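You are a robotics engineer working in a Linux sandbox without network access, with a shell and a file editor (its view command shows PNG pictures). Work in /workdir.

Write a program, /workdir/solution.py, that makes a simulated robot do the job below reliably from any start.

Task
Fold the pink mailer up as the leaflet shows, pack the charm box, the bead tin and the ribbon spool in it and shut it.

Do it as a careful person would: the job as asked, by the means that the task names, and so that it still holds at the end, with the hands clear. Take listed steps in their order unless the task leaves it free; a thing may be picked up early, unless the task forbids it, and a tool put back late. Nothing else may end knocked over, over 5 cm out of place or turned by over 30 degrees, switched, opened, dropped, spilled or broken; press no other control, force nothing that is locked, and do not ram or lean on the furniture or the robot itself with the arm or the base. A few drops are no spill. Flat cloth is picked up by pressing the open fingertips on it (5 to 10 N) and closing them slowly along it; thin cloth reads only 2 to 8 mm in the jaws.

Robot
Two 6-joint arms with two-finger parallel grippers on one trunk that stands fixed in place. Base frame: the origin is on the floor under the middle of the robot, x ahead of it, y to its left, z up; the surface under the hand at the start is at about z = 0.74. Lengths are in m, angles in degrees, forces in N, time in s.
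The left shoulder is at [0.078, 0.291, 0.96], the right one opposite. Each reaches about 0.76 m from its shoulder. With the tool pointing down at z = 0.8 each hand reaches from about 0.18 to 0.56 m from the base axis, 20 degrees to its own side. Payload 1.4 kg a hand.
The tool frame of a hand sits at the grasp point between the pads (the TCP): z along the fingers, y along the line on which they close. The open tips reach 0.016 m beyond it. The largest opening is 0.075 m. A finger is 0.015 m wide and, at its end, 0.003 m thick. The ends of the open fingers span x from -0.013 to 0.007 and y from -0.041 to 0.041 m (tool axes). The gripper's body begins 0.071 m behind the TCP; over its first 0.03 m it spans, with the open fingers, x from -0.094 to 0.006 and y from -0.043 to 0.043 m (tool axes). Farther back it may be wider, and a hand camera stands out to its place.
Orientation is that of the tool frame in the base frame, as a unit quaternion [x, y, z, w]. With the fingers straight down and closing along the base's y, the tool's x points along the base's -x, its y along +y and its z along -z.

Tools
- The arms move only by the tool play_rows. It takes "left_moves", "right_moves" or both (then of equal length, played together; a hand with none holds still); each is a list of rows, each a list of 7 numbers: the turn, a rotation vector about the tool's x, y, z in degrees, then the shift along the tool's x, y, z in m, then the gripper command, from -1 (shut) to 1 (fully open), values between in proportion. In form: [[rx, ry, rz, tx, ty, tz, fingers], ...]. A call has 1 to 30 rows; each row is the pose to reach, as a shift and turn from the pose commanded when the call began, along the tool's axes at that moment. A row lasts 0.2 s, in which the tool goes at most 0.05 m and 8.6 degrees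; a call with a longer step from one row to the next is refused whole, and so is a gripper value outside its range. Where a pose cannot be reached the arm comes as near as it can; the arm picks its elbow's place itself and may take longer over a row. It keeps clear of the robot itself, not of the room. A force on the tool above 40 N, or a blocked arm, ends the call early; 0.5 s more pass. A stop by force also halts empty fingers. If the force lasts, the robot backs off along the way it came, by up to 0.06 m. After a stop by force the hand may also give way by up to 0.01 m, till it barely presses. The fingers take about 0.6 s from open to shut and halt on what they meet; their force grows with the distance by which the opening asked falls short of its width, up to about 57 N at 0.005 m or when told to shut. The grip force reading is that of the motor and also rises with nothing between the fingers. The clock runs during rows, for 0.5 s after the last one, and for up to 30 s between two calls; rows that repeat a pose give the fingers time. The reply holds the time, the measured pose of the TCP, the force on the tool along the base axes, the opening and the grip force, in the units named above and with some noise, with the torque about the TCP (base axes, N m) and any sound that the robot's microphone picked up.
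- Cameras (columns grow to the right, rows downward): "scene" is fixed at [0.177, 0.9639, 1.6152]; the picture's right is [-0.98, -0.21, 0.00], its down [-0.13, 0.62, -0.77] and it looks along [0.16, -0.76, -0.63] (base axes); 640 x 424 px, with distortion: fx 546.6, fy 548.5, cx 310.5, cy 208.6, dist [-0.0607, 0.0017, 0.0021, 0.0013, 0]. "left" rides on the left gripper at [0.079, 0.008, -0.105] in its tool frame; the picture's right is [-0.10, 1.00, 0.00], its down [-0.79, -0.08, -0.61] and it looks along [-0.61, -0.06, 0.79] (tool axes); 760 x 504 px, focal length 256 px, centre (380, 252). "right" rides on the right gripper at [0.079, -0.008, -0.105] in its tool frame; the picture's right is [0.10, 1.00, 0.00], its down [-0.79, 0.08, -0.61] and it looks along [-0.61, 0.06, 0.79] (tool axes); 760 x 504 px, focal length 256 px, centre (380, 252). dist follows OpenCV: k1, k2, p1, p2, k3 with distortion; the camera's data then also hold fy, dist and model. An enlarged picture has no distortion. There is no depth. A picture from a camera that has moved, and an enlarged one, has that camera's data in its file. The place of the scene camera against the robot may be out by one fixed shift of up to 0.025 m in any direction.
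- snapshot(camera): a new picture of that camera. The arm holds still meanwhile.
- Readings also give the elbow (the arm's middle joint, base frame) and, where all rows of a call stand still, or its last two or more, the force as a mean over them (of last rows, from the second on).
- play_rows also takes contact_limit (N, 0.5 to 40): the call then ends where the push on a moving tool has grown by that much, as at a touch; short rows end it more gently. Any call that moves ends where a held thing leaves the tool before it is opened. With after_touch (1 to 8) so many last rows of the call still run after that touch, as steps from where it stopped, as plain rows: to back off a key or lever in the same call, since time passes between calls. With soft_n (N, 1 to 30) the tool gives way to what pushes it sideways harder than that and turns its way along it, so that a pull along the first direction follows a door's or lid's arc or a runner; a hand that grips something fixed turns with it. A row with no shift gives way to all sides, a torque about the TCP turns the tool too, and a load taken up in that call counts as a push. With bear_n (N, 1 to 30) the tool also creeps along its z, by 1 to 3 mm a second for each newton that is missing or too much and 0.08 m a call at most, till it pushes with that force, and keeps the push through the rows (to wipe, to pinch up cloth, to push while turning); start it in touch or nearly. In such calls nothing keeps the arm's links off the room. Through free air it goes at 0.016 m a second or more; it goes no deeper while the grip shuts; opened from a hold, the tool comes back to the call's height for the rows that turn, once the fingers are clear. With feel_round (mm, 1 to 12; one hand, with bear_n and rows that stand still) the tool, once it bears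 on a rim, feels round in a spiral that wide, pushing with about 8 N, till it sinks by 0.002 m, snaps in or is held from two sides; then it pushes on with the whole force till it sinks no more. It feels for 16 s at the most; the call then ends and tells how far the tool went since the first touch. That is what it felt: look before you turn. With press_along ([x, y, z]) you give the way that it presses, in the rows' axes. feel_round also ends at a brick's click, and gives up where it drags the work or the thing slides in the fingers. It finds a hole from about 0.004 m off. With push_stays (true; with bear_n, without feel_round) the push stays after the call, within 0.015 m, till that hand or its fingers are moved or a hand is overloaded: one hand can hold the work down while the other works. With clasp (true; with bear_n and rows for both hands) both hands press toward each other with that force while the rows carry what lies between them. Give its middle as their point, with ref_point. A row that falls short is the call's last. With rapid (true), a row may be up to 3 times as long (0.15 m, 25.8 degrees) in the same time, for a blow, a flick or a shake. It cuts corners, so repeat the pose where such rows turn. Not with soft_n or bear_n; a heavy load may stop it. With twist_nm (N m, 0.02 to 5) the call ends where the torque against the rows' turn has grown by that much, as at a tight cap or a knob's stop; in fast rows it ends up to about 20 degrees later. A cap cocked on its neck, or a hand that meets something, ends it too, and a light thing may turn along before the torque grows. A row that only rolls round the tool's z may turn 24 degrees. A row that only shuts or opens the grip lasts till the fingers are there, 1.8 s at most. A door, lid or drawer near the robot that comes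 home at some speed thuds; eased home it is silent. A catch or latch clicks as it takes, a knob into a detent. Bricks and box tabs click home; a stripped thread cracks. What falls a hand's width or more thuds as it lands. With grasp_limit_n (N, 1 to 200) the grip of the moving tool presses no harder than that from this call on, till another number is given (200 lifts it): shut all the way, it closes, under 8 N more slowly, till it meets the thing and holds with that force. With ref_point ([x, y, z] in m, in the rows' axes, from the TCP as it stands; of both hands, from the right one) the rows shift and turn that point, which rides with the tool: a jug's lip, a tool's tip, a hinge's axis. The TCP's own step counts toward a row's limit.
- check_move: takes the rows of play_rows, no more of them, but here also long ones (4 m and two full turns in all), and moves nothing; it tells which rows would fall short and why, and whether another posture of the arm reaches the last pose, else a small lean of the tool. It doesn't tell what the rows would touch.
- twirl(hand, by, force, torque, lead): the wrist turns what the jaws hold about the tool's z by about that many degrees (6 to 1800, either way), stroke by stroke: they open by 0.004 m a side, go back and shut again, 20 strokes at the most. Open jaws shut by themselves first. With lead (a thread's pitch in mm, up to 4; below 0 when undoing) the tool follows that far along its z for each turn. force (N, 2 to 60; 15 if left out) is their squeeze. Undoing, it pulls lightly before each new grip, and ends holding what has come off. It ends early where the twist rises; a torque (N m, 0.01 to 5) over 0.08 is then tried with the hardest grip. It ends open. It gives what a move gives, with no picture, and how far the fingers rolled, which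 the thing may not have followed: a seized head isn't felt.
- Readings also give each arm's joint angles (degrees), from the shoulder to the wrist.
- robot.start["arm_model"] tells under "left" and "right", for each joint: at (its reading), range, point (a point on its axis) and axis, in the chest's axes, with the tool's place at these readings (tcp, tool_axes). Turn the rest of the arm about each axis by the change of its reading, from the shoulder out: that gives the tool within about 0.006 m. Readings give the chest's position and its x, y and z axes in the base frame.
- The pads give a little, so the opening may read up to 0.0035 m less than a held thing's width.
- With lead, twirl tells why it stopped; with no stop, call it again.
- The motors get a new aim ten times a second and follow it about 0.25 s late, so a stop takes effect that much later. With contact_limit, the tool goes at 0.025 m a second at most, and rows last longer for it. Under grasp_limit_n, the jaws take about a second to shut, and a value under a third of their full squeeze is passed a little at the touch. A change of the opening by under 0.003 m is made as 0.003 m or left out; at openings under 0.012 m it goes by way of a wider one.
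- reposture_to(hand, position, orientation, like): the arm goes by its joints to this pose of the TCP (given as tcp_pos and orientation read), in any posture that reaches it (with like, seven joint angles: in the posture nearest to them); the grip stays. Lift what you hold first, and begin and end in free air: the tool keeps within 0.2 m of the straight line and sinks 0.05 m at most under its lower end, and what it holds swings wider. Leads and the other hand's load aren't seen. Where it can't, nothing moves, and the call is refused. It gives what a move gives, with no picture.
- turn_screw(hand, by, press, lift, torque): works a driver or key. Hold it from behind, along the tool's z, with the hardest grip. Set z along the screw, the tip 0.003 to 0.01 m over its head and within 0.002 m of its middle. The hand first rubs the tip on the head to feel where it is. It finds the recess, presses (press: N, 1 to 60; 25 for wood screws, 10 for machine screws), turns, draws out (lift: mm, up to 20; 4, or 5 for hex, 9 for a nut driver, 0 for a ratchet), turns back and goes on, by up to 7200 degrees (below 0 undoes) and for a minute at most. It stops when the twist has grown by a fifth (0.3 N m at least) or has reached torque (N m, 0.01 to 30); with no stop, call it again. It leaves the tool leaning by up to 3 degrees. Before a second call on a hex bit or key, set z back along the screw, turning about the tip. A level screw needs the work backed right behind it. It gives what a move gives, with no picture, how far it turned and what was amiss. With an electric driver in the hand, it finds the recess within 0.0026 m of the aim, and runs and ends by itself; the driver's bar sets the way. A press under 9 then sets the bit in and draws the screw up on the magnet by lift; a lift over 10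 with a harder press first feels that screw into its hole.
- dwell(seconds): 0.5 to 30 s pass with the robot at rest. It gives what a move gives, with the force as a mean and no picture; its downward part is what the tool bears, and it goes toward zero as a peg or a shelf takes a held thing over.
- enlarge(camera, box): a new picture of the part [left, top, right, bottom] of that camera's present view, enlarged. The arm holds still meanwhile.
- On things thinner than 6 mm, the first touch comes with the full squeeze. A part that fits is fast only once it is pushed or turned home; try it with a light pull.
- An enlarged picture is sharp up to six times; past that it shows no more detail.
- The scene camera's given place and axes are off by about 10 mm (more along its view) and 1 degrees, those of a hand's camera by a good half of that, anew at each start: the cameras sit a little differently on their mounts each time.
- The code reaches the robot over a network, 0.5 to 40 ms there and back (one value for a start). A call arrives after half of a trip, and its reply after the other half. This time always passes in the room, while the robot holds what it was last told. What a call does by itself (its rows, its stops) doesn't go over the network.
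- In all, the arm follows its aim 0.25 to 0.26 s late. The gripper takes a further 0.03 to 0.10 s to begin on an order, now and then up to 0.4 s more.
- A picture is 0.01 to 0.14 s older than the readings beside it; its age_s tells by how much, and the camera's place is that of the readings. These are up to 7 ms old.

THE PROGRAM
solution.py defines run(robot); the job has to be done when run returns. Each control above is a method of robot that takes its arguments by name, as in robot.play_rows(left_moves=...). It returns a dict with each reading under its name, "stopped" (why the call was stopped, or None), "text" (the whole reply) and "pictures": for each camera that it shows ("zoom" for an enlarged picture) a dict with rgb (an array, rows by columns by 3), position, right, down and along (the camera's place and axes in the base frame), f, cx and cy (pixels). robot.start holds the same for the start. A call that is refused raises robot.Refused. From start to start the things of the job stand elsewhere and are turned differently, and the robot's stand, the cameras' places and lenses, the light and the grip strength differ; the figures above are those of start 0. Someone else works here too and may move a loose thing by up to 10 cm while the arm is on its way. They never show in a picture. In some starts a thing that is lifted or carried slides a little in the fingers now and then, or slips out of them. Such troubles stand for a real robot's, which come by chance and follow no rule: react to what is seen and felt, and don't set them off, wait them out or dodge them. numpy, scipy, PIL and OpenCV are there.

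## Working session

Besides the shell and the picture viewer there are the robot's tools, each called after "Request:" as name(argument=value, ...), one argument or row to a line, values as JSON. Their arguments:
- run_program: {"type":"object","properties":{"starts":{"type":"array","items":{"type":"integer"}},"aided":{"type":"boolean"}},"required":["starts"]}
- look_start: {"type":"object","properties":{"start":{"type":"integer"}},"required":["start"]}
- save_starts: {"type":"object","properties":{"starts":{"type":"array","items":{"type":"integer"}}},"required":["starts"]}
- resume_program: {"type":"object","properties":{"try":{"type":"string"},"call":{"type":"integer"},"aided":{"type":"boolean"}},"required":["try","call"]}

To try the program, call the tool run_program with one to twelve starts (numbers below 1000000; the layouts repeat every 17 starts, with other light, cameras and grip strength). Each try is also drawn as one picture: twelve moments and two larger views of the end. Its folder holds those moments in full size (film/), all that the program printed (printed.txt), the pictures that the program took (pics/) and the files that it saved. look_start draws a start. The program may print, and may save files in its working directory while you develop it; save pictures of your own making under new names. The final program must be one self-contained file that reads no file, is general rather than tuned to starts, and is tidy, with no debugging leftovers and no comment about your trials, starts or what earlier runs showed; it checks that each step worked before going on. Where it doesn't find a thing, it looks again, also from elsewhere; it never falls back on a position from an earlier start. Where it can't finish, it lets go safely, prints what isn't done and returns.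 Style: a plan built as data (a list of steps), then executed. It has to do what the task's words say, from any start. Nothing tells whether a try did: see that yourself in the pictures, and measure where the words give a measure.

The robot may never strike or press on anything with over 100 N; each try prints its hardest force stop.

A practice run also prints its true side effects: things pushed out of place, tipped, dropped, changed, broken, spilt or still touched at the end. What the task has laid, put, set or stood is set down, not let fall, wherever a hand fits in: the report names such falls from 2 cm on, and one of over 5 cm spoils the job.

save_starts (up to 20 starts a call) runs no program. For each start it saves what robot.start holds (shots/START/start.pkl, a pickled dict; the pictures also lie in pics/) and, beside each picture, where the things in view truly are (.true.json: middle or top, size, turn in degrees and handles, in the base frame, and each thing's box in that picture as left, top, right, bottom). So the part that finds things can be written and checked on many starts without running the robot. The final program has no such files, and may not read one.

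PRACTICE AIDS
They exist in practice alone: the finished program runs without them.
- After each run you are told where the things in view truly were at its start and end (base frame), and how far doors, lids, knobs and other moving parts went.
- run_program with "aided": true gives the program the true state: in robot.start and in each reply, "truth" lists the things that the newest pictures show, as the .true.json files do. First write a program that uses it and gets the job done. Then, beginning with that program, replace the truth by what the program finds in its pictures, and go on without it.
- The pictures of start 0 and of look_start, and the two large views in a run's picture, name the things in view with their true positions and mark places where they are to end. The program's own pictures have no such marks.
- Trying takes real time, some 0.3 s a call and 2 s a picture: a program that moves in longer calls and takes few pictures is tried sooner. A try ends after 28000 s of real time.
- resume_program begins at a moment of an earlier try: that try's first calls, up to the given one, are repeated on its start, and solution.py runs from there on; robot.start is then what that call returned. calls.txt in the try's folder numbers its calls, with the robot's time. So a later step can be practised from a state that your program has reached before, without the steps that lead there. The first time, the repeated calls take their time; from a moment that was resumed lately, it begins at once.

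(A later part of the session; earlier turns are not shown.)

Request:
run_program(
  starts=[11],
  aided=true,
)

```text
start 11: the program ran to its end; ended at 0 s after 15 calls; force stops 0; side effects: none; picture: runs/002_start11/film.png
truly, at the start (base frame, m): pink mailer middle [0.421, -0.144, 0.741], turned -74.0 degrees; charm box middle [0.376, 0.172, 0.752], turned -98.0 degrees; pink mailer inside top [0.424, -0.142, 0.743], turned -74.0 degrees; bead tin middle [0.464, 0.154, 0.752], turned -112.0 degrees; ribbon spool middle [0.552, 0.136, 0.752], turned -87.0 degrees; pink mailer left front ear middle [0.303, -0.056, 0.741], turned to -0.0 degrees (shut 90.0, open 0.0); pink mailer front wall middle [0.334, -0.168, 0.741], turned to 0.0 degrees (shut 90.0, open 0.0); pink mailer left outer wall middle [0.387, -0.023, 0.741], turned to -0.0 degrees (shut 90.0, open 0.0); order tray middle [0.464, 0.154, 0.744], turned -102.0 degrees; pink mailer left wall top middle [0.378, 0.01, 0.741], turned to 0.0 degrees (shut 90.0, open 0.0); pink mailer left inner wall middle [0.368, 0.043, 0.741], turned to 0.0 degrees (shut 90.0, open 0.0); pink mailer left back ear middle [0.475, -0.008, 0.741], turned to 0.0 degrees (shut 90.0, open 0.0); pink mailer right front ear middle [0.366, -0.279, 0.741], turned to -0.0 degrees (shut 90.0, open 0.0); pink mailer back wall middle [0.508, -0.119, 0.741], turned to -0.0 degrees (shut 90.0, open 0.0); pink mailer right outer wall middle [0.454, -0.264, 0.741], turned to -0.0 degrees (shut 90.0, open 0.0); pink mailer right wall top middle [0.463, -0.298, 0.741], turned to 0.0 degrees (shut 90.0, open 0.0)
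truly, at the end (base frame, m): pink mailer middle [0.421, -0.144, 0.741], turned -74.0 degrees; charm box middle [0.376, 0.172, 0.752], turned -98.0 degrees; pink mailer inside top [0.424, -0.142, 0.743], turned -74.0 degrees; bead tin middle [0.464, 0.154, 0.752], turned -112.0 degrees; ribbon spool middle [0.552, 0.136, 0.752], turned -87.0 degrees; pink mailer left front ear middle [0.303, -0.056, 0.741], turned to -0.0 degrees (shut 90.0, open 0.0); pink mailer front wall middle [0.334, -0.168, 0.741], turned to 0.0 degrees (shut 90.0, open 0.0); pink mailer left outer wall middle [0.387, -0.023, 0.741], turned to -0.0 degrees (shut 90.0, open 0.0); order tray middle [0.464, 0.154, 0.744], turned -102.0 degrees; pink mailer left wall top middle [0.378, 0.01, 0.741], turned to 0.0 degrees (shut 90.0, open 0.0); pink mailer left inner wall middle [0.368, 0.043, 0.741], turned to 0.0 degrees (shut 90.0, open 0.0); pink mailer left back ear middle [0.475, -0.008, 0.741], turned to 0.0 degrees (shut 90.0, open 0.0); pink mailer right front ear middle [0.366, -0.279, 0.741], turned to -0.0 degrees (shut 90.0, open 0.0); pink mailer back wall middle [0.508, -0.119, 0.741], turned to -0.0 degrees (shut 90.0, open 0.0); pink mailer right outer wall middle [0.454, -0.264, 0.741], turned to -0.0 degrees (shut 90.0, open 0.0); pink mailer right wall top middle [0.463, -0.298, 0.741], turned to 0.0 degrees (shut 90.0, open 0.0)
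truly, parts that move: pink mailer left front ear turns from 90 (shut) to 0 (open) degrees: -0 at the start, -0 to -0 on the way, -0 at the end; pink mailer front wall turns from 90 (shut) to 0 (open) degrees: 0 at the start, 0 to 0 on the way, 0 at the end; pink mailer left outer wall turns from 90 (shut) to 0 (open) degrees: -0 at the start, -0 to -0 on the way, -0 at the end; pink mailer left wall top turns from 90 (shut) to 0 (open) degrees: 0 at the start, 0 to 0 on the way, 0 at the end; pink mailer left inner wall turns from 90 (shut) to 0 (open) degrees: 0 at the start, 0 to 0 on the way, 0 at the end; pink mailer left back ear turns from 90 (shut) to 0 (open) degrees: 0 at the start, 0 to 0 on the way, 0 at the end; pink mailer right front ear turns from 90 (shut) to 0 (open) degrees: -0 at the start, -0 to -0 on the way, -0 at the end; pink mailer back wall turns from 90 (shut) to 0 (open) degrees: -0 at the start, -0 to -0 on the way, -0 at the end
2, 0.091], "yaw": -74.0}, {"name": "bead tin", "centre": [0.464, 0.154, 0.752], "size": [0.048, 0.048, 0.017], "yaw": -112.0, "tilt": 0, "foot_top_z": [0.744, 0.761]}, {"name": "ribbon spool", "centre": [0.552, 0.136, 0.752], "size": [0.05, 0.05, 0.017], "yaw": -87.0, "tilt": 0, "foot_top_z": [0.744, 0.761]}, {"name": "pink mailer left front ear", "centre": [0.303, -0.056, 0.741], "handles": [[0.302, -0.035, 0.741]], "moves": "turns", "axis": [0.96, 0.27, 0.0], "pivot": [0.309, -0.081, 0.741], "now": -0.0, "shut_open": [90.0, 0.0]}, {"name": "pink mailer front wall", "centre": [0.334, -0.168, 0.741], "moves": "turns", "axis": [-0.27, 0.96, 0.0], "pivot": [0.364, -0.159, 0.741], "now": 0.0, "shut_open": [90.0, 0.0]}, {"name": "pink mailer left outer wall", "centre": [0.387, -0.023, 0.741], "moves": "turns", "axis":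 [0.96, 0.27, 0.0], "pivot": [0.396, -0.054, 0.741], "now": -0.0, "shut_open": [90.0, 0.0]}, {"name": "order tray", "centre": [0.464, 0.154, 0.744], "size": [0.12, 0.29, 0.009], "yaw": -102.0, "tilt": 0, "foot_top_z": [0.74, 0.749]}, {"name": "pink mailer left wall top", "centre": [0.378, 0.01, 0.741], "moves": "turns", "axis": [0.96, 0.27, 0.0], "pivot": [0.379, 0.007, 0.741], "now": 0.0, "shut_open": [90.0, 0.0]}, {"name": "pink mailer left inner wall", "centre": [0.368, 0.043, 0.741], "handles": [[0.362, 0.066, 0.741]], "moves": "turns", "axis": [0.96, 0.27, 0.0], "pivot": [0.377, 0.014, 0.741], "now": 0.0, "shut_open": [90.0, 0.0]}, {"name": "pink mailer left back ear", "centre": [0.475, -0.008, 0.741], "handles": [[0.466, 0.011, 0.741]], "moves": "turns", "axis": [0.96, 0.27, 0.0], "pivot": [0.484, -0.032, 0.741], "now": 0.0, "shut_open": [90.0, 0.0]}, {"name": "pink mailer right front ear", "centre": [0.366, -0.279, 0.741], "handles": [[0.375, -0.298, 0.741]], "moves": "turns", "axis": [-0.96, -0.27, 0.0], "pivot": [0.357, -0.255, 0.741], "now": -0.0, "shut_open": [90.0, 0.0]}, {"name": "pink mailer back wall", "centre": [0.508, -0.119, 0.741], "moves": "turns", "axis": [0.27, -0.96, 0.0], "pivot": [0.477, -0.128, 0.741], "now": -0.0, "shut_open": [90.0, 0.0]}, {"name": "pink mailer right outer wall", "centre": [0.454, -0.264, 0.741], "moves": "turns", "axis": [-0.96, -0.27, 0.0], "pivot": [0.446, -0.233, 0.741], "now": -0.0, "shut_open": [90.0, 0.0]}, {"name": "pink mailer right wall top", "centre": [0.463, -0.298, 0.741], "moves": "turns", "axis": [-0.96, -0.27, 0.0], "pivot": [0.463, -0.294, 0.741], "now": 0.0, "shut_open": [90.0, 0.0]}]
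```

```bash
cd /workdir; ls -R runs/002_start11; head -c 1500 runs/002_start11/printed.txt; echo; grep -v '^\[{' runs/002_start11/printed.txt | cut -c1-600; cat runs/002_start11/calls.txt
```

```text
runs/002_start11:
calls.txt
film
film.png
pics
printed.txt
solution.py

runs/002_start11/film:
00_0s.png
01_0s.png
02_0s.png
03_0s.png
04_0s.png
05_0s.png
06_0s.png
07_0s.png
08_0s.png
09_0s.png
10_0s.png
11_0s.png

runs/002_start11/pics:
000_left.json
000_left.png
000_right.json
000_right.png
000_scene.json
000_scene.png
001_zoom.json
001_zoom.png
002_zoom.json
002_zoom.png
003_zoom.json
003_zoom.png
004_zoom.json
004_zoom.png
005_zoom.json
005_zoom.png
006_zoom.json
006_zoom.png
007_zoom.json
007_zoom.png
008_zoom.json
008_zoom.png
009_zoom.json
009_zoom.png
010_zoom.json
010_zoom.png
011_zoom.json
011_zoom.png
012_zoom.json
012_zoom.png
013_zoom.json
013_zoom.png
014_zoom.json
014_zoom.png
015_right.json
015_right.png
['Refused', 'start']
[{"name": "pink mailer", "centre": [0.421, -0.144, 0.741], "size": [0.186, 0.118, 0.003], "yaw": -74.0, "tilt": 0, "foot_top_z": [0.74, 0.743]}, {"name": "charm box", "centre": [0.376, 0.172, 0.752], "size": [0.056, 0.044, 0.017], "yaw": -98.0, "tilt": 0, "foot_top_z": [0.744, 0.761]}, {"name": "pink mailer inside", "top": [0.424, -0.142, 0.743], "size": [0.142, 0.091], "yaw": -74.0}, {"name": "bead tin", "centre": [0.464, 0.154, 0.752], "size": [0.048, 0.048, 0.017], "yaw": -112.0, "tilt": 0, "foot_top_z": [0.744, 0.761]}, {"name": "ribbon spool", "centre": [0.552, 0.136, 0.752], "size": [0.05, 0.05, 0.017], "yaw": -87.0, "tilt": 0, "foot_top_z": [0.744, 0.761]}, {"name": "pink mailer left front ear", "centre": [0.303, -0.056, 0.741], "handles": [[0.302, -0.035, 0.741]], "moves": "turns", "axis": [0.96, 0.27, 0.0], "pivot": [0.309, -0.081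, 0.741], "now": -0.0, "shut_open": [90.0, 0.0]}, {"name": "pink mailer front wall", "centre": [0.334, -0.168, 0.741], "moves": "turns", "axis": [-0.27, 0.96, 0.0], "pivot": [0.364, -0.159, 0.741], "now": 0.0, "shut_open": [90.0, 0.0]}, {"name": "pink mailer left outer wall", "centre": [0.387, -0.023, 0.741], "moves": "turns", "axis": [0.96, 0.27, 0.0], "pivot": [0.396, -0.054, 0.741], "now": -0.0, "shut_open": [90.0, 0.0]}, {"name": "order tray", "centre": [0.464, 0.154, 0.744], "size": [0.12, 0.29, 0.009], "yaw": -102.0, "tilt": 0, "foot_top_z": [0.74, 0.749]}, {"name": "pink mailer left wall top", "centre": [0.378, 0.
['Refused', 'start']
1.42 times; it has an f, cx and cy of its own
{'position': array([ 0.2113, -0.6454,  1.5228]), 'right': array([ 0.8613, -0.5081,  0.    ]), 'down': array([-0.3609, -0.6118, -0.7038]), 'along': array([ 0.3576,  0.6062, -0.7104]), 'f': 778.1, 'cx': 150.7, 'cy': 224.8, 'age_s': 0.05, 'rgb': (422, 640, 3)}
dict_keys(['stopped', 'text', 'taken', 'truth', 'pictures'])
1 0.0 s enlarge
2 0.1 s enlarge
3 0.1 s enlarge
4 0.1 s enlarge
5 0.1 s enlarge
6 0.1 s enlarge
7 0.1 s enlarge
8 0.1 s enlarge
9 0.1 s enlarge
10 0.1 s enlarge
11 0.1 s enlarge
12 0.1 s enlarge
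13 0.1 s enlarge
14 0.1 s enlarge
15 0.1 s snapshot
```

View /workdir/runs/002_start11/pics/001_zoom.png

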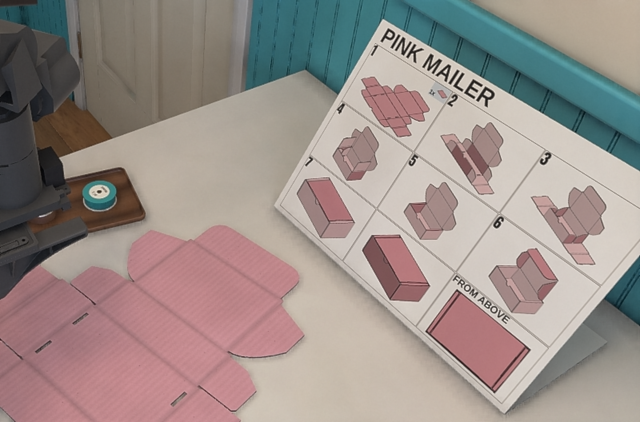

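```bash
cd /workdir; python3 -c "
from PIL import Image
ims=[Image.open(f'runs/002_start11/pics/{i:03d}_zoom.png').convert('RGB') for i in range(2,11)]
print([i.size for i in ims])
W=Image.new('RGB',(640*3,424*3))
for j,im in enumerate(ims): W.paste(im,((j%3)*640,(j//3)*424))
W.save('/tmp/a.png')
ims=[Image.open(f'runs/002_start11/pics/{i:03d}_zoom.png').convert('RGB') for i in range(11,15)]
W=Image.new('RGB',(640*2,424*2))
for j,im in enumerate(ims): W.paste(im,((j%2)*640,(j//2)*424))
W.save('/tmp/b.png')
"
```

```text
[(640, 422), (640, 422), (640, 422), (640, 422), (640, 422), (640, 422), (640, 422), (640, 422), (640, 422)]
```

View /tmp/a.png

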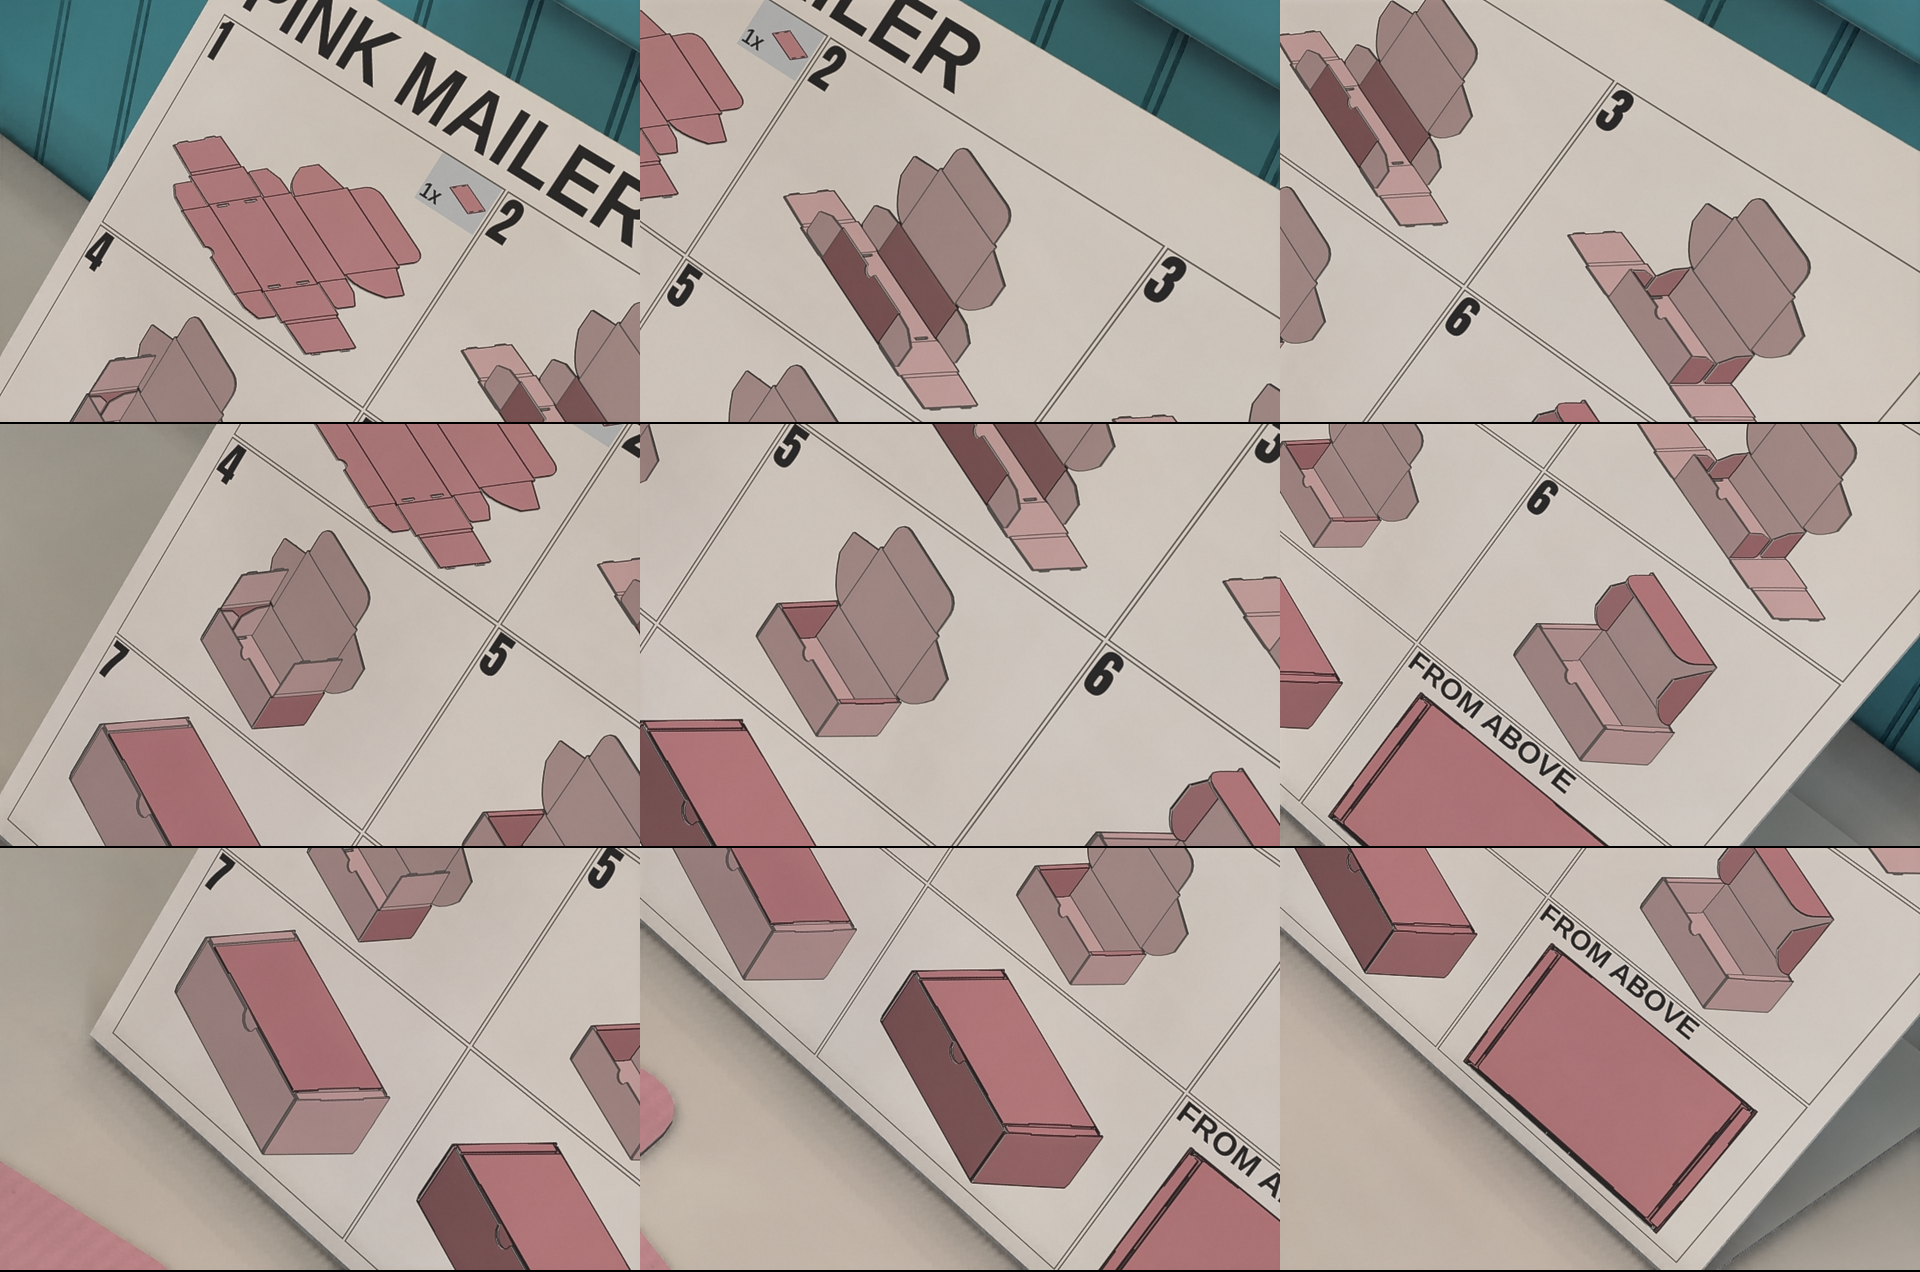

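View /tmp/b.png

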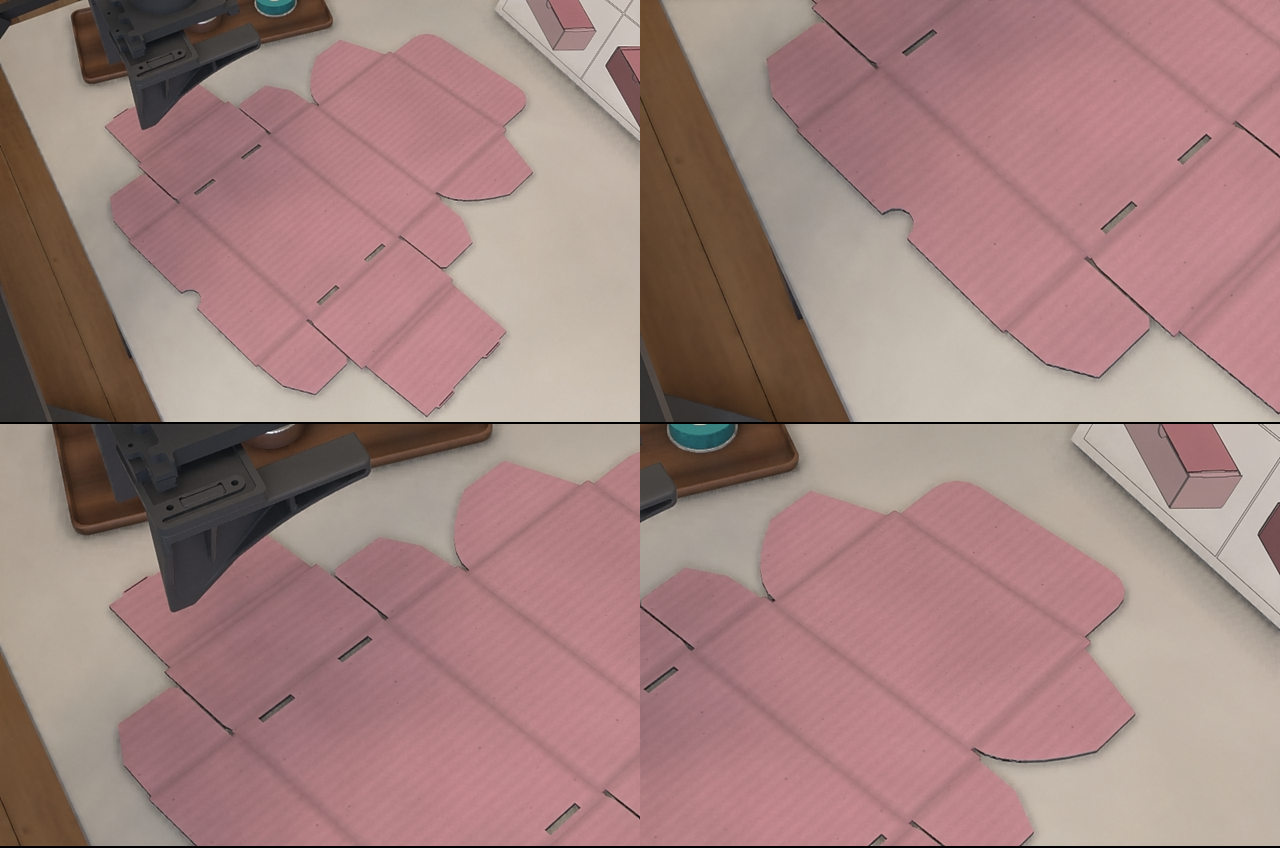

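```bash
cd /workdir; cat > geo0.py <<'EOF'
import json, numpy as np, collections
acc=collections.defaultdict(list)
for i in range(17):
    T={}
    for c in ['scene','left','right']:
        for t in json.load(open(f'shots/{i}/pics/000_{c}.true.json'))['things']: T[t['name']]=t
    c=np.array(T['pink mailer']['centre'][:2])
    d=np.array(T['pink mailer left inner wall']['handles'][0][:2])-c
    a=np.arctan2(d[1],d[0])-np.pi/2
    R=np.array([[np.cos(a),np.sin(a)],[-np.sin(a),np.cos(a)]])
    for n,t in T.items():
        if n.startswith('pink mailer '):
            for k in ('centre','pivot'):
                if k in t: acc[n,k].append(R@(np.array(t[k][:2])-c))
            if 'handles' in t: acc[n,'h'].append(R@(np.array(t['handles'][0][:2])-c))
for k in sorted(acc): print(k,len(acc[k]),np.round(np.mean(acc[k],0)*1000,1))
EOF
python3 geo0.py
cat > solution.py <<'EOF'
import numpy as np, json, os, time, sys
def run(robot):
    print(os.getcwd(), os.listdir('.'))
    try: print(os.listdir('/workdir'))
    except Exception as e: print(e)
    t=time.time()
    r=robot.play_rows(right_moves=[[0,0,0,0,0,0.02*k,1] for k in (1,2,3)])
    print(time.time()-t, r['text'], r.keys(), r['pictures'].keys())
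    t=time.time()
    r=robot.play_rows(right_moves=[[0,0,0,0,0,0,1]]*3)
    print(time.time()-t, r['text'])
    t=time.time()
    r=robot.dwell(seconds=1)
    print(time.time()-t, r['text'], r.keys())
    t=time.time()
    r=robot.check_move(right_moves=[[0,0,0,-0.5,0,0.0,1]])
    print(time.time()-t, r['text'], r.keys())
    r=robot.check_move(right_moves=[[0,0,0,0,0,0.0,1]])
    print(time.time()-t, r['text'], r.keys())
    r=robot.play_rows(right_moves=[[0,0,0,0,0,0.02*k,-1] for k in range(1,12)],contact_limit=5)
    print(time.time()-t, r['text'])
    r=robot.play_rows(right_moves=[[0,0,0,0,0,0,-1]]*3)
    print(time.time()-t, r['text'])
    r=robot.enlarge(camera='scene', box=[290,200,420,330])
    print([ (x['name'],x.get('centre'),x.get('pivot'),x.get('handles')) for x in r['truth']])
EOF
```

```text
Traceback (most recent call last):
  File "/workdir/geo0.py", line 8, in <module>
    d=np.array(T['pink mailer left inner wall']['handles'][0][:2])-c
               ~^^^^^^^^^^^^^^^^^^^^^^^^^^^^^^^
KeyError: 'pink mailer left inner wall'
```

Request:
run_program(
  starts=[11],
  aided=true,
)

```text
start 11: the program ran to its end; ended at 12 s after 8 calls; force stops 0; side effects: order box front is still touched; picture: runs/003_start11/film.png
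truly, at the start (base frame, m): pink mailer middle [0.421, -0.144, 0.741], turned -74.0 degrees; charm box middle [0.376, 0.172, 0.752], turned -98.0 degrees; pink mailer inside top [0.424, -0.142, 0.743], turned -74.0 degrees; bead tin middle [0.464, 0.154, 0.752], turned -112.0 degrees; ribbon spool middle [0.552, 0.136, 0.752], turned -87.0 degrees; pink mailer left front ear middle [0.303, -0.056, 0.741], turned to -0.0 degrees (shut 90.0, open 0.0); pink mailer front wall middle [0.334, -0.168, 0.741], turned to 0.0 degrees (shut 90.0, open 0.0); pink mailer left outer wall middle [0.387, -0.023, 0.741], turned to -0.0 degrees (shut 90.0, open 0.0); order tray middle [0.464, 0.154, 0.744], turned -102.0 degrees; pink mailer left wall top middle [0.378, 0.01, 0.741], turned to 0.0 degrees (shut 90.0, open 0.0); pink mailer left inner wall middle [0.368, 0.043, 0.741], turned to 0.0 degrees (shut 90.0, open 0.0); pink mailer left back ear middle [0.475, -0.008, 0.741], turned to 0.0 degrees (shut 90.0, open 0.0); pink mailer right front ear middle [0.366, -0.279, 0.741], turned to -0.0 degrees (shut 90.0, open 0.0); pink mailer back wall middle [0.508, -0.119, 0.741], turned to -0.0 degrees (shut 90.0, open 0.0); pink mailer right outer wall middle [0.454, -0.264, 0.741], turned to -0.0 degrees (shut 90.0, open 0.0); pink mailer right wall top middle [0.463, -0.298, 0.741], turned to 0.0 degrees (shut 90.0, open 0.0)
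truly, at the end (base frame, m): pink mailer middle [0.421, -0.144, 0.742], turned -74.0 degrees; charm box middle [0.376, 0.172, 0.752], turned -98.0 degrees; pink mailer inside top [0.424, -0.142, 0.743], turned -74.0 degrees; bead tin middle [0.464, 0.154, 0.752], turned -112.0 degrees; ribbon spool middle [0.552, 0.136, 0.752], turned -87.0 degrees; pink mailer left front ear middle [0.303, -0.056, 0.742], turned to 0.0 degrees (shut 90.0, open 0.0); pink mailer front wall middle [0.334, -0.168, 0.741], turned to -0.0 degrees (shut 90.0, open 0.0); pink mailer left outer wall middle [0.387, -0.023, 0.742], turned to 0.0 degrees (shut 90.0, open 0.0); pink mailer left wall top middle [0.378, 0.01, 0.742], turned to -0.0 degrees (shut 90.0, open 0.0); pink mailer left inner wall middle [0.368, 0.043, 0.742], turned to -0.0 degrees (shut 90.0, open 0.0); pink mailer left back ear middle [0.475, -0.008, 0.742], turned to 0.0 degrees (shut 90.0, open 0.0); pink mailer right front ear middle [0.366, -0.279, 0.742], turned to -0.0 degrees (shut 90.0, open 0.0); pink mailer back wall middle [0.508, -0.119, 0.742], turned to -0.0 degrees (shut 90.0, open 0.0); pink mailer right outer wall middle [0.454, -0.264, 0.742], turned to -0.0 degrees (shut 90.0, open 0.0); order tray middle [0.464, 0.154, 0.744], turned -102.0 degrees; pink mailer right wall top middle [0.463, -0.298, 0.742], turned to -0.0 degrees (shut 90.0, open 0.0)
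truly, parts that move: pink mailer left front ear turns from 90 (shut) to 0 (open) degrees: -0 at the start, -0 to -0 on the way, 0 at the end; pink mailer front wall turns from 90 (shut) to 0 (open) degrees: 0 at the start, 0 to 0 on the way, -0 at the end; pink mailer left outer wall turns from 90 (shut) to 0 (open) degrees: -0 at the start, -0 to -0 on the way, 0 at the end; pink mailer left wall top turns from 90 (shut) to 0 (open) degrees: 0 at the start, 0 to 0 on the way, -0 at the end; pink mailer left inner wall turns from 90 (shut) to 0 (open) degrees: 0 at the start, 0 to 0 on the way, -0 at the end; pink mailer left back ear turns from 90 (shut) to 0 (open) degrees: 0 at the start, 0 to 0 on the way, 0 at the end; pink mailer right front ear turns from 90 (shut) to 0 (open) degrees: -0 at the start, -0 to -0 on the way, -0 at the end; pink mailer back wall turns from 90 (shut) to 0 (open) degrees: -0 at the start, -0 to -0 on the way, -0 at the end
, 110.2, 32.6, 89.5, 33.2]
right_elbow: [0.2091, -0.2021, 1.171]
right joints allow a turn about the tool's z of: [80.0, -160.0]
chest position: [0.0, 0.0001, 0.9599]
chest axes: [[1.0, 0.0, 0.0], [0.0, 1.0, 0.0], [0.0, 0.0, 1.0]]
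stopped in row 8 (right hand): the force on the tool changed by as much as was asked; the commanded pose now lies on the row's line, as far along as the tool got
4.939409494400024 clock: 11.5
left_tcp_pos: [0.3553, 0.1714, 0.9529]
left_orientation: [0.001, 1.0, -0.005, 0.003]
left_contact_force: [-0.8, -0.1, 0.6]
left_mean force: [0.02, -0.1, -0.16]
left_moment: [-0.01, 0.01, 0.02]
left_gripper_width: 0.075
left_finger_force: 0.0
left_joint angles: [20.5, 19.6, 0.0, 87.6, 72.2, 89.5, 20.4]
left_elbow: [0.1619, 0.2619, 1.209]
right_tcp_pos: [0.3184, -0.0985, 0.758]
right_orientation: [-0.003, 1.0, 0.005, 0.0]
right_contact_force: [-0.4, 1.1, 2.2]
right_mean force: [-0.29, -0.06, 1.62]
right_moment: [0.0, 0.01, -0.01]
right_gripper_width: 0.0
right_finger_force: 43.6
right_joint angles: [33.5, 36.8, 0.0, 110.2, 32.6, 89.5, 33.2]
right_elbow: [0.2091, -0.2021, 1.171]
right joints allow a turn about the tool's z of: [80.0, -160.0]
chest position: [0.0, 0.0001, 0.9599]
chest axes: [[1.0, 0.0, 0.0], [0.0, 1.0, 0.0], [0.0, 0.0, 1.0]]
[('pink mailer', [0.421, -0.144, 0.742], None, None), ('charm box', [0.376, 0.172, 0.752], None, None), ('pink mailer inside', None, None, None), ('bead tin', [0.464, 0.154, 0.752], None, None), ('ribbon spool', [0.552, 0.136, 0.752], None, None), ('pink mailer left front ear', [0.303, -0.056, 0.742], [0.309, -0.081, 0.741], [[0.302, -0.035, 0.742]]), ('pink mailer front wall', [0.334, -0.168, 0.741], [0.364, -0.159, 0.742], None), ('pink mailer left outer wall', [0.387, -0.023, 0.742], [0.396, -0.054, 0.741], None), ('pink mailer left wall top', [0.378, 0.01, 0.742], [0.379, 0.007, 0.742], None), ('pink mailer left inner wall', [0.368, 0.043, 0.742], [0.377, 0.014, 0.742], [[0.362, 0.066, 0.742]]), ('pink mailer left back ear', [0.475, -0.008, 0.742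], [0.484, -0.032, 0.741], [[0.466, 0.011, 0.742]]), ('pink mailer right front ear', [0.366, -0.279, 0.742], [0.357, -0.255, 0.742], [[0.375, -0.298, 0.742]]), ('pink mailer back wall', [0.508, -0.119, 0.742], [0.477, -0.128, 0.742], None), ('pink mailer right outer wall', [0.454, -0.264, 0.742], [0.446, -0.233, 0.742], None), ('order tray', [0.464, 0.154, 0.744], None, None), ('pink mailer right wall top', [0.463, -0.298, 0.742], [0.463, -0.294, 0.742], None)]
```

```bash
cd /workdir; grep -v '^left_\|^chest' runs/003_start11/printed.txt | cut -c1-420 | head -90; ls runs/003_start11/pics; sed -i "s/left inner wall'\]\['handles'\]\[0\]/left outer wall']['centre']/" geo0.py; python3 geo0.py
```

```text
/workdir/runs/003_start11 ['.link', 'solution.py', 'printed.txt', 'pics']
['shots', 'solution.py', 'pics', 'start0', 'geo0.py', 'runs']
0.5235605239868164 clock: 1.1
right_tcp_pos: [0.3163, -0.0997, 0.8976]
right_orientation: [-0.004, 1.0, 0.006, 0.002]
right_contact_force: [-0.3, 0.8, 0.2]
right_moment: [-0.01, 0.03, -0.02]
right_gripper_width: 0.075
right_finger_force: 0.1
right_joint angles: [33.5, 21.3, 0.0, 98.1, 60.0, 89.5, 33.1]
right_elbow: [0.1569, -0.2359, 1.206]
right joints allow a turn about the tool's z of: [80.0, -160.0]
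0.4762105941772461 clock: 2.3
right_tcp_pos: [0.3163, -0.0999, 0.8976]
right_orientation: [-0.004, 1.0, 0.006, 0.002]
right_contact_force: [0.7, -0.5, 0.4]
right_mean force: [0.17, -0.25, 0.24]
right_moment: [-0.03, 0.06, 0.0]
right_gripper_width: 0.075
right_finger_force: 0.0
right_joint angles: [33.5, 21.3, 0.0, 98.1, 60.0, 89.5, 33.1]
right_elbow: [0.1569, -0.2359, 1.206]
right joints allow a turn about the tool's z of: [80.0, -160.0]
0.5968523025512695 clock: 3.8
right_tcp_pos: [0.3162, -0.0999, 0.8975]
right_orientation: [-0.004, 1.0, 0.006, 0.002]
right_contact_force: [0.4, -0.6, 1.1]
right_mean force: [0.1, 0.07, 0.59]
right_moment: [-0.04, -0.01, -0.01]
right_gripper_width: 0.075
right_finger_force: 0.0
right_joint angles: [33.5, 21.3, 0.0, 98.2, 60.0, 89.5, 33.1]
right_elbow: [0.1569, -0.2359, 1.206]
0.07073760032653809 right hand would fall short: row 1 (row 1: joint 4 at its end (1 is at the shoulder); short by 0.339 m and 0.0 degrees; no clear posture reaches the last pose from here) dict_keys(['stopped', 'text', 'right hand would fall short', 'truth', 'pictures'])
0.1094810962677002 every row is in reach dict_keys(['stopped', 'text', 'every row is in reach', 'truth', 'pictures'])
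3.498929262161255 clock: 10.4
right_tcp_pos: [0.3184, -0.0986, 0.758]
right_orientation: [-0.003, 1.0, 0.005, 0.0]
right_contact_force: [0.3, 1.1, 1.4]
right_moment: [-0.01, 0.02, -0.01]
right_gripper_width: 0.0
right_finger_force: 43.1
right_joint angles: [33.5, 36.8, 0.0, 110.2, 32.6, 89.5, 33.2]
right_elbow: [0.2091, -0.2021, 1.171]
right joints allow a turn about the tool's z of: [80.0, -160.0]
stopped in row 8 (right hand): the force on the tool changed by as much as was asked; the commanded pose now lies on the row's line, as far along as the tool got
4.939409494400024 clock: 11.5
right_tcp_pos: [0.3184, -0.0985, 0.758]
right_orientation: [-0.003, 1.0, 0.005, 0.0]
right_contact_force: [-0.4, 1.1, 2.2]
right_mean force: [-0.29, -0.06, 1.62]
right_moment: [0.0, 0.01, -0.01]
right_gripper_width: 0.0
right_finger_force: 43.6
right_joint angles: [33.5, 36.8, 0.0, 110.2, 32.6, 89.5, 33.2]
right_elbow: [0.2091, -0.2021, 1.171]
right joints allow a turn about the tool's z of: [80.0, -160.0]
[('pink mailer', [0.421, -0.144, 0.742], None, None), ('charm box', [0.376, 0.172, 0.752], None, None), ('pink mailer inside', None, None, None), ('bead tin', [0.464, 0.154, 0.752], None, None), ('ribbon spool', [0.552, 0.136, 0.752], None, None), ('pink mailer left front ear', [0.303, -0.056, 0.742], [0.309, -0.081, 0.741], [[0.302, -0.035, 0.742]]), ('pink mailer front wall', [0.334, -0.168, 0.741], [0.364, -0.159,
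000_left.json
000_left.png
000_right.json
000_right.png
000_scene.json
000_scene.png
009_zoom.json
009_zoom.png
('pink mailer back wall', 'centre') 17 [90.7  0.3]
('pink mailer back wall', 'pivot') 17 [59.1  0.3]
('pink mailer front wall', 'centre') 17 [-90.1  -0.2]
('pink mailer front wall', 'pivot') 17 [-58.9   0. ]
('pink mailer left back ear', 'centre') 16 [ 89.1 116.3]
('pink mailer left back ear', 'h') 16 [ 85.1 137.1]
('pink mailer left back ear', 'pivot') 16 [91.2 90.2]
('pink mailer left front ear', 'centre') 17 [-89.3 116.1]
('pink mailer left front ear', 'h') 17 [-85.3 136.8]
('pink mailer left front ear', 'pivot') 17 [-91.2  90. ]
('pink mailer left inner wall', 'centre') 14 [-1.000e-01  1.942e+02]
('pink mailer left inner wall', 'h') 14 [ -0.  217.6]
('pink mailer left inner wall', 'pivot') 14 [  0.  163.2]
('pink mailer left lid wing', 'centre') 6 [180.  105.6]
('pink mailer left lid wing', 'h') 6 [192.3 128.4]
('pink mailer left lid wing', 'pivot') 6 [177.6  82.3]
('pink mailer left outer wall', 'centre') 17 [  0.  125.2]
('pink mailer left outer wall', 'pivot') 17 [-0.  93.4]
('pink mailer left wall top', 'centre') 17 [ -0.2 160. ]
('pink mailer left wall top', 'pivot') 17 [ -0.  156.3]
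('pink mailer lid', 'centre') 4 [179.7   0.6]
('pink mailer lid', 'pivot') 4 [122.2   0.3]
('pink mailer right back ear', 'centre') 9 [  89.6 -116. ]
('pink mailer right back ear', 'h') 9 [  85.9 -136.6]
('pink mailer right back ear', 'pivot') 9 [ 91.6 -89.7]
('pink mailer right front ear', 'centre') 13 [ -88.8 -116.3]
('pink mailer right front ear', 'h') 13 [ -84.9 -137. ]
('pink mailer right front ear', 'pivot') 13 [-90.9 -90. ]
('pink mailer right inner wall', 'centre') 4 [   0.7 -194.3]
('pink mailer right inner wall', 'h') 4 [   0.7 -217.3]
('pink mailer right inner wall', 'pivot') 4 [   0.7 -163.4]
('pink mailer right outer wall', 'centre') 16 [   0.4 -124.9]
('pink mailer right outer wall', 'pivot') 16 [  0.4 -93.2]
('pink mailer right wall top', 'centre') 9 [   0.5 -160. ]
('pink mailer right wall top', 'pivot') 9 [   0.5 -156.2]
```

View /workdir/runs/003_start11/film.png

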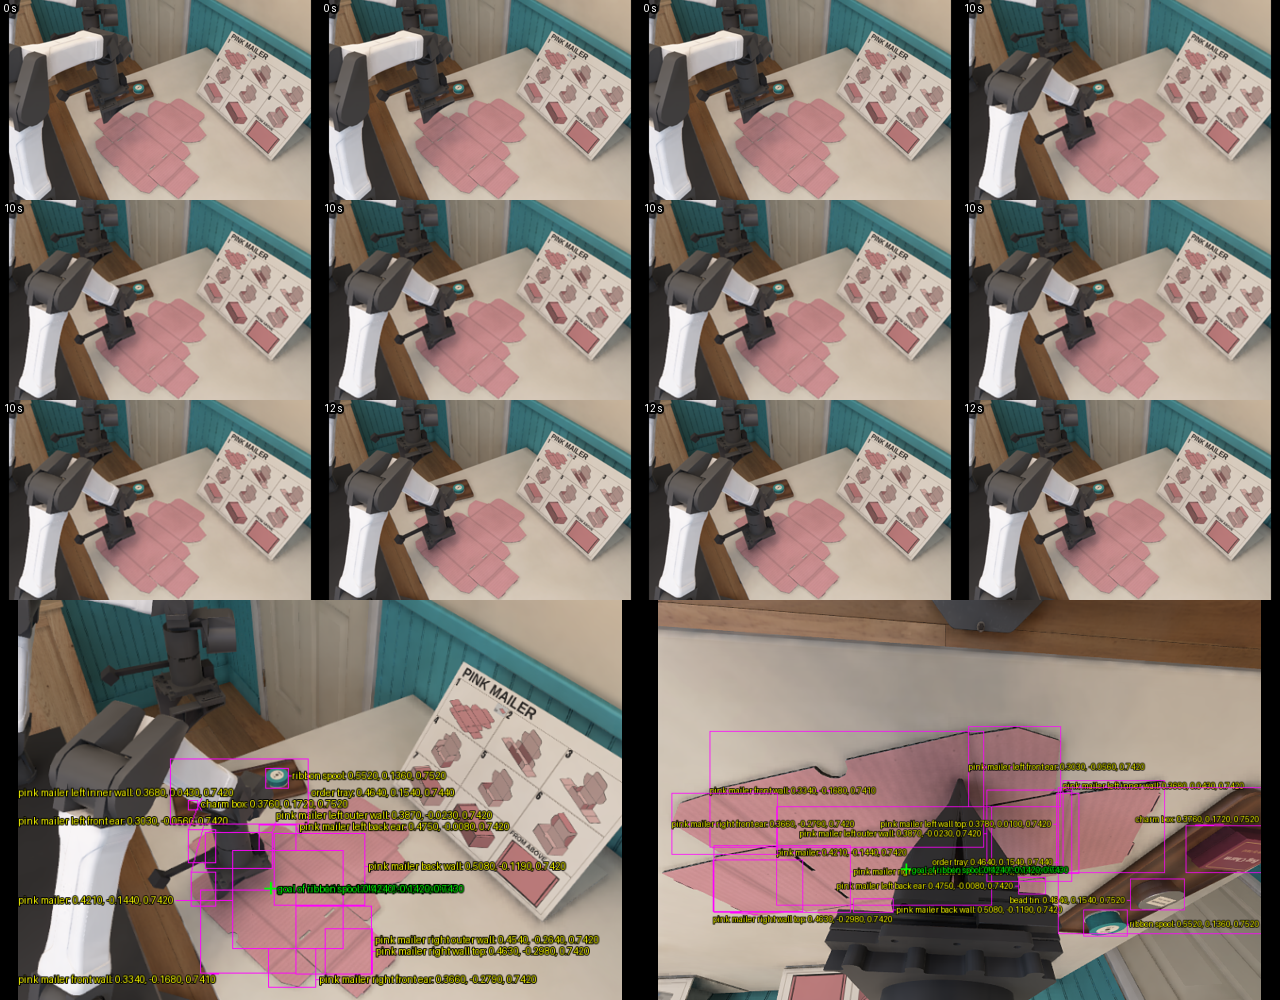

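```bash
cd /workdir; grep -a 'dict_keys' runs/003_start11/printed.txt | cut -c1-700 | head -2; cat > rect0.py <<'EOF'
import json, numpy as np, cv2
def rect(png, c, yaw, s=3000, z=0.743, box=(-0.15,0.32,-0.25,0.25)):
    J=json.load(open(png[:-4]+'.json')); im=cv2.imread(png)
    u=np.arange(box[0],box[1],1/s); v=np.arange(box[2],box[3],1/s)
    U,V=np.meshgrid(u,v[::-1])
    a=np.radians(yaw)
    P=np.stack([c[0]+U*np.cos(a)-V*np.sin(a),c[1]+U*np.sin(a)+V*np.cos(a),0*U+z],-1)-J['position']
    d=P@J['along']
    x=J['cx']+J['f']*(P@J['right'])/d; y=J['cy']+J['f']*(P@J['down'])/d
    return cv2.remap(im,x.astype('f4'),y.astype('f4'),cv2.INTER_CUBIC)
o=rect('runs/002_start11/pics/011_zoom.png',(0.421,-0.144),15.9,s=2500)
cv2.imwrite('/tmp/a.png',o)
EOF
python3 rect0.py
```

```text
chest axes: [[1.0, 0.0, 0.0], [0.0, 1.0, 0.0], [0.0, 0.0, 1.0]] dict_keys(['stopped', 'text', 'clock', 'left_tcp_pos', 'left_orientation', 'left_contact_force', 'left_moment', 'left_gripper_width', 'left_finger_force', 'left_joint angles', 'left_elbow', 'right_tcp_pos', 'right_orientation', 'right_contact_force', 'right_moment', 'right_gripper_width', 'right_finger_force', 'right_joint angles', 'right_elbow', "right joints allow a turn about the tool's z of", 'chest position', 'chest axes', 'truth', 'pictures']) dict_keys([])
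chest axes: [[1.0, 0.0, 0.0], [0.0, 1.0, 0.0], [0.0, 0.0, 1.0]] dict_keys(['stopped', 'text', 'clock', 'left_tcp_pos', 'left_orientation', 'left_contact_force', 'left_mean force', 'left_moment', 'left_gripper_width', 'left_finger_force', 'left_joint angles', 'left_elbow', 'right_tcp_pos', 'right_orientation', 'right_contact_force', 'right_mean force', 'right_moment', 'right_gripper_width', 'right_finger_force', 'right_joint angles', 'right_elbow', 'chest position', 'chest axes', 'truth', 'pictures'])
```

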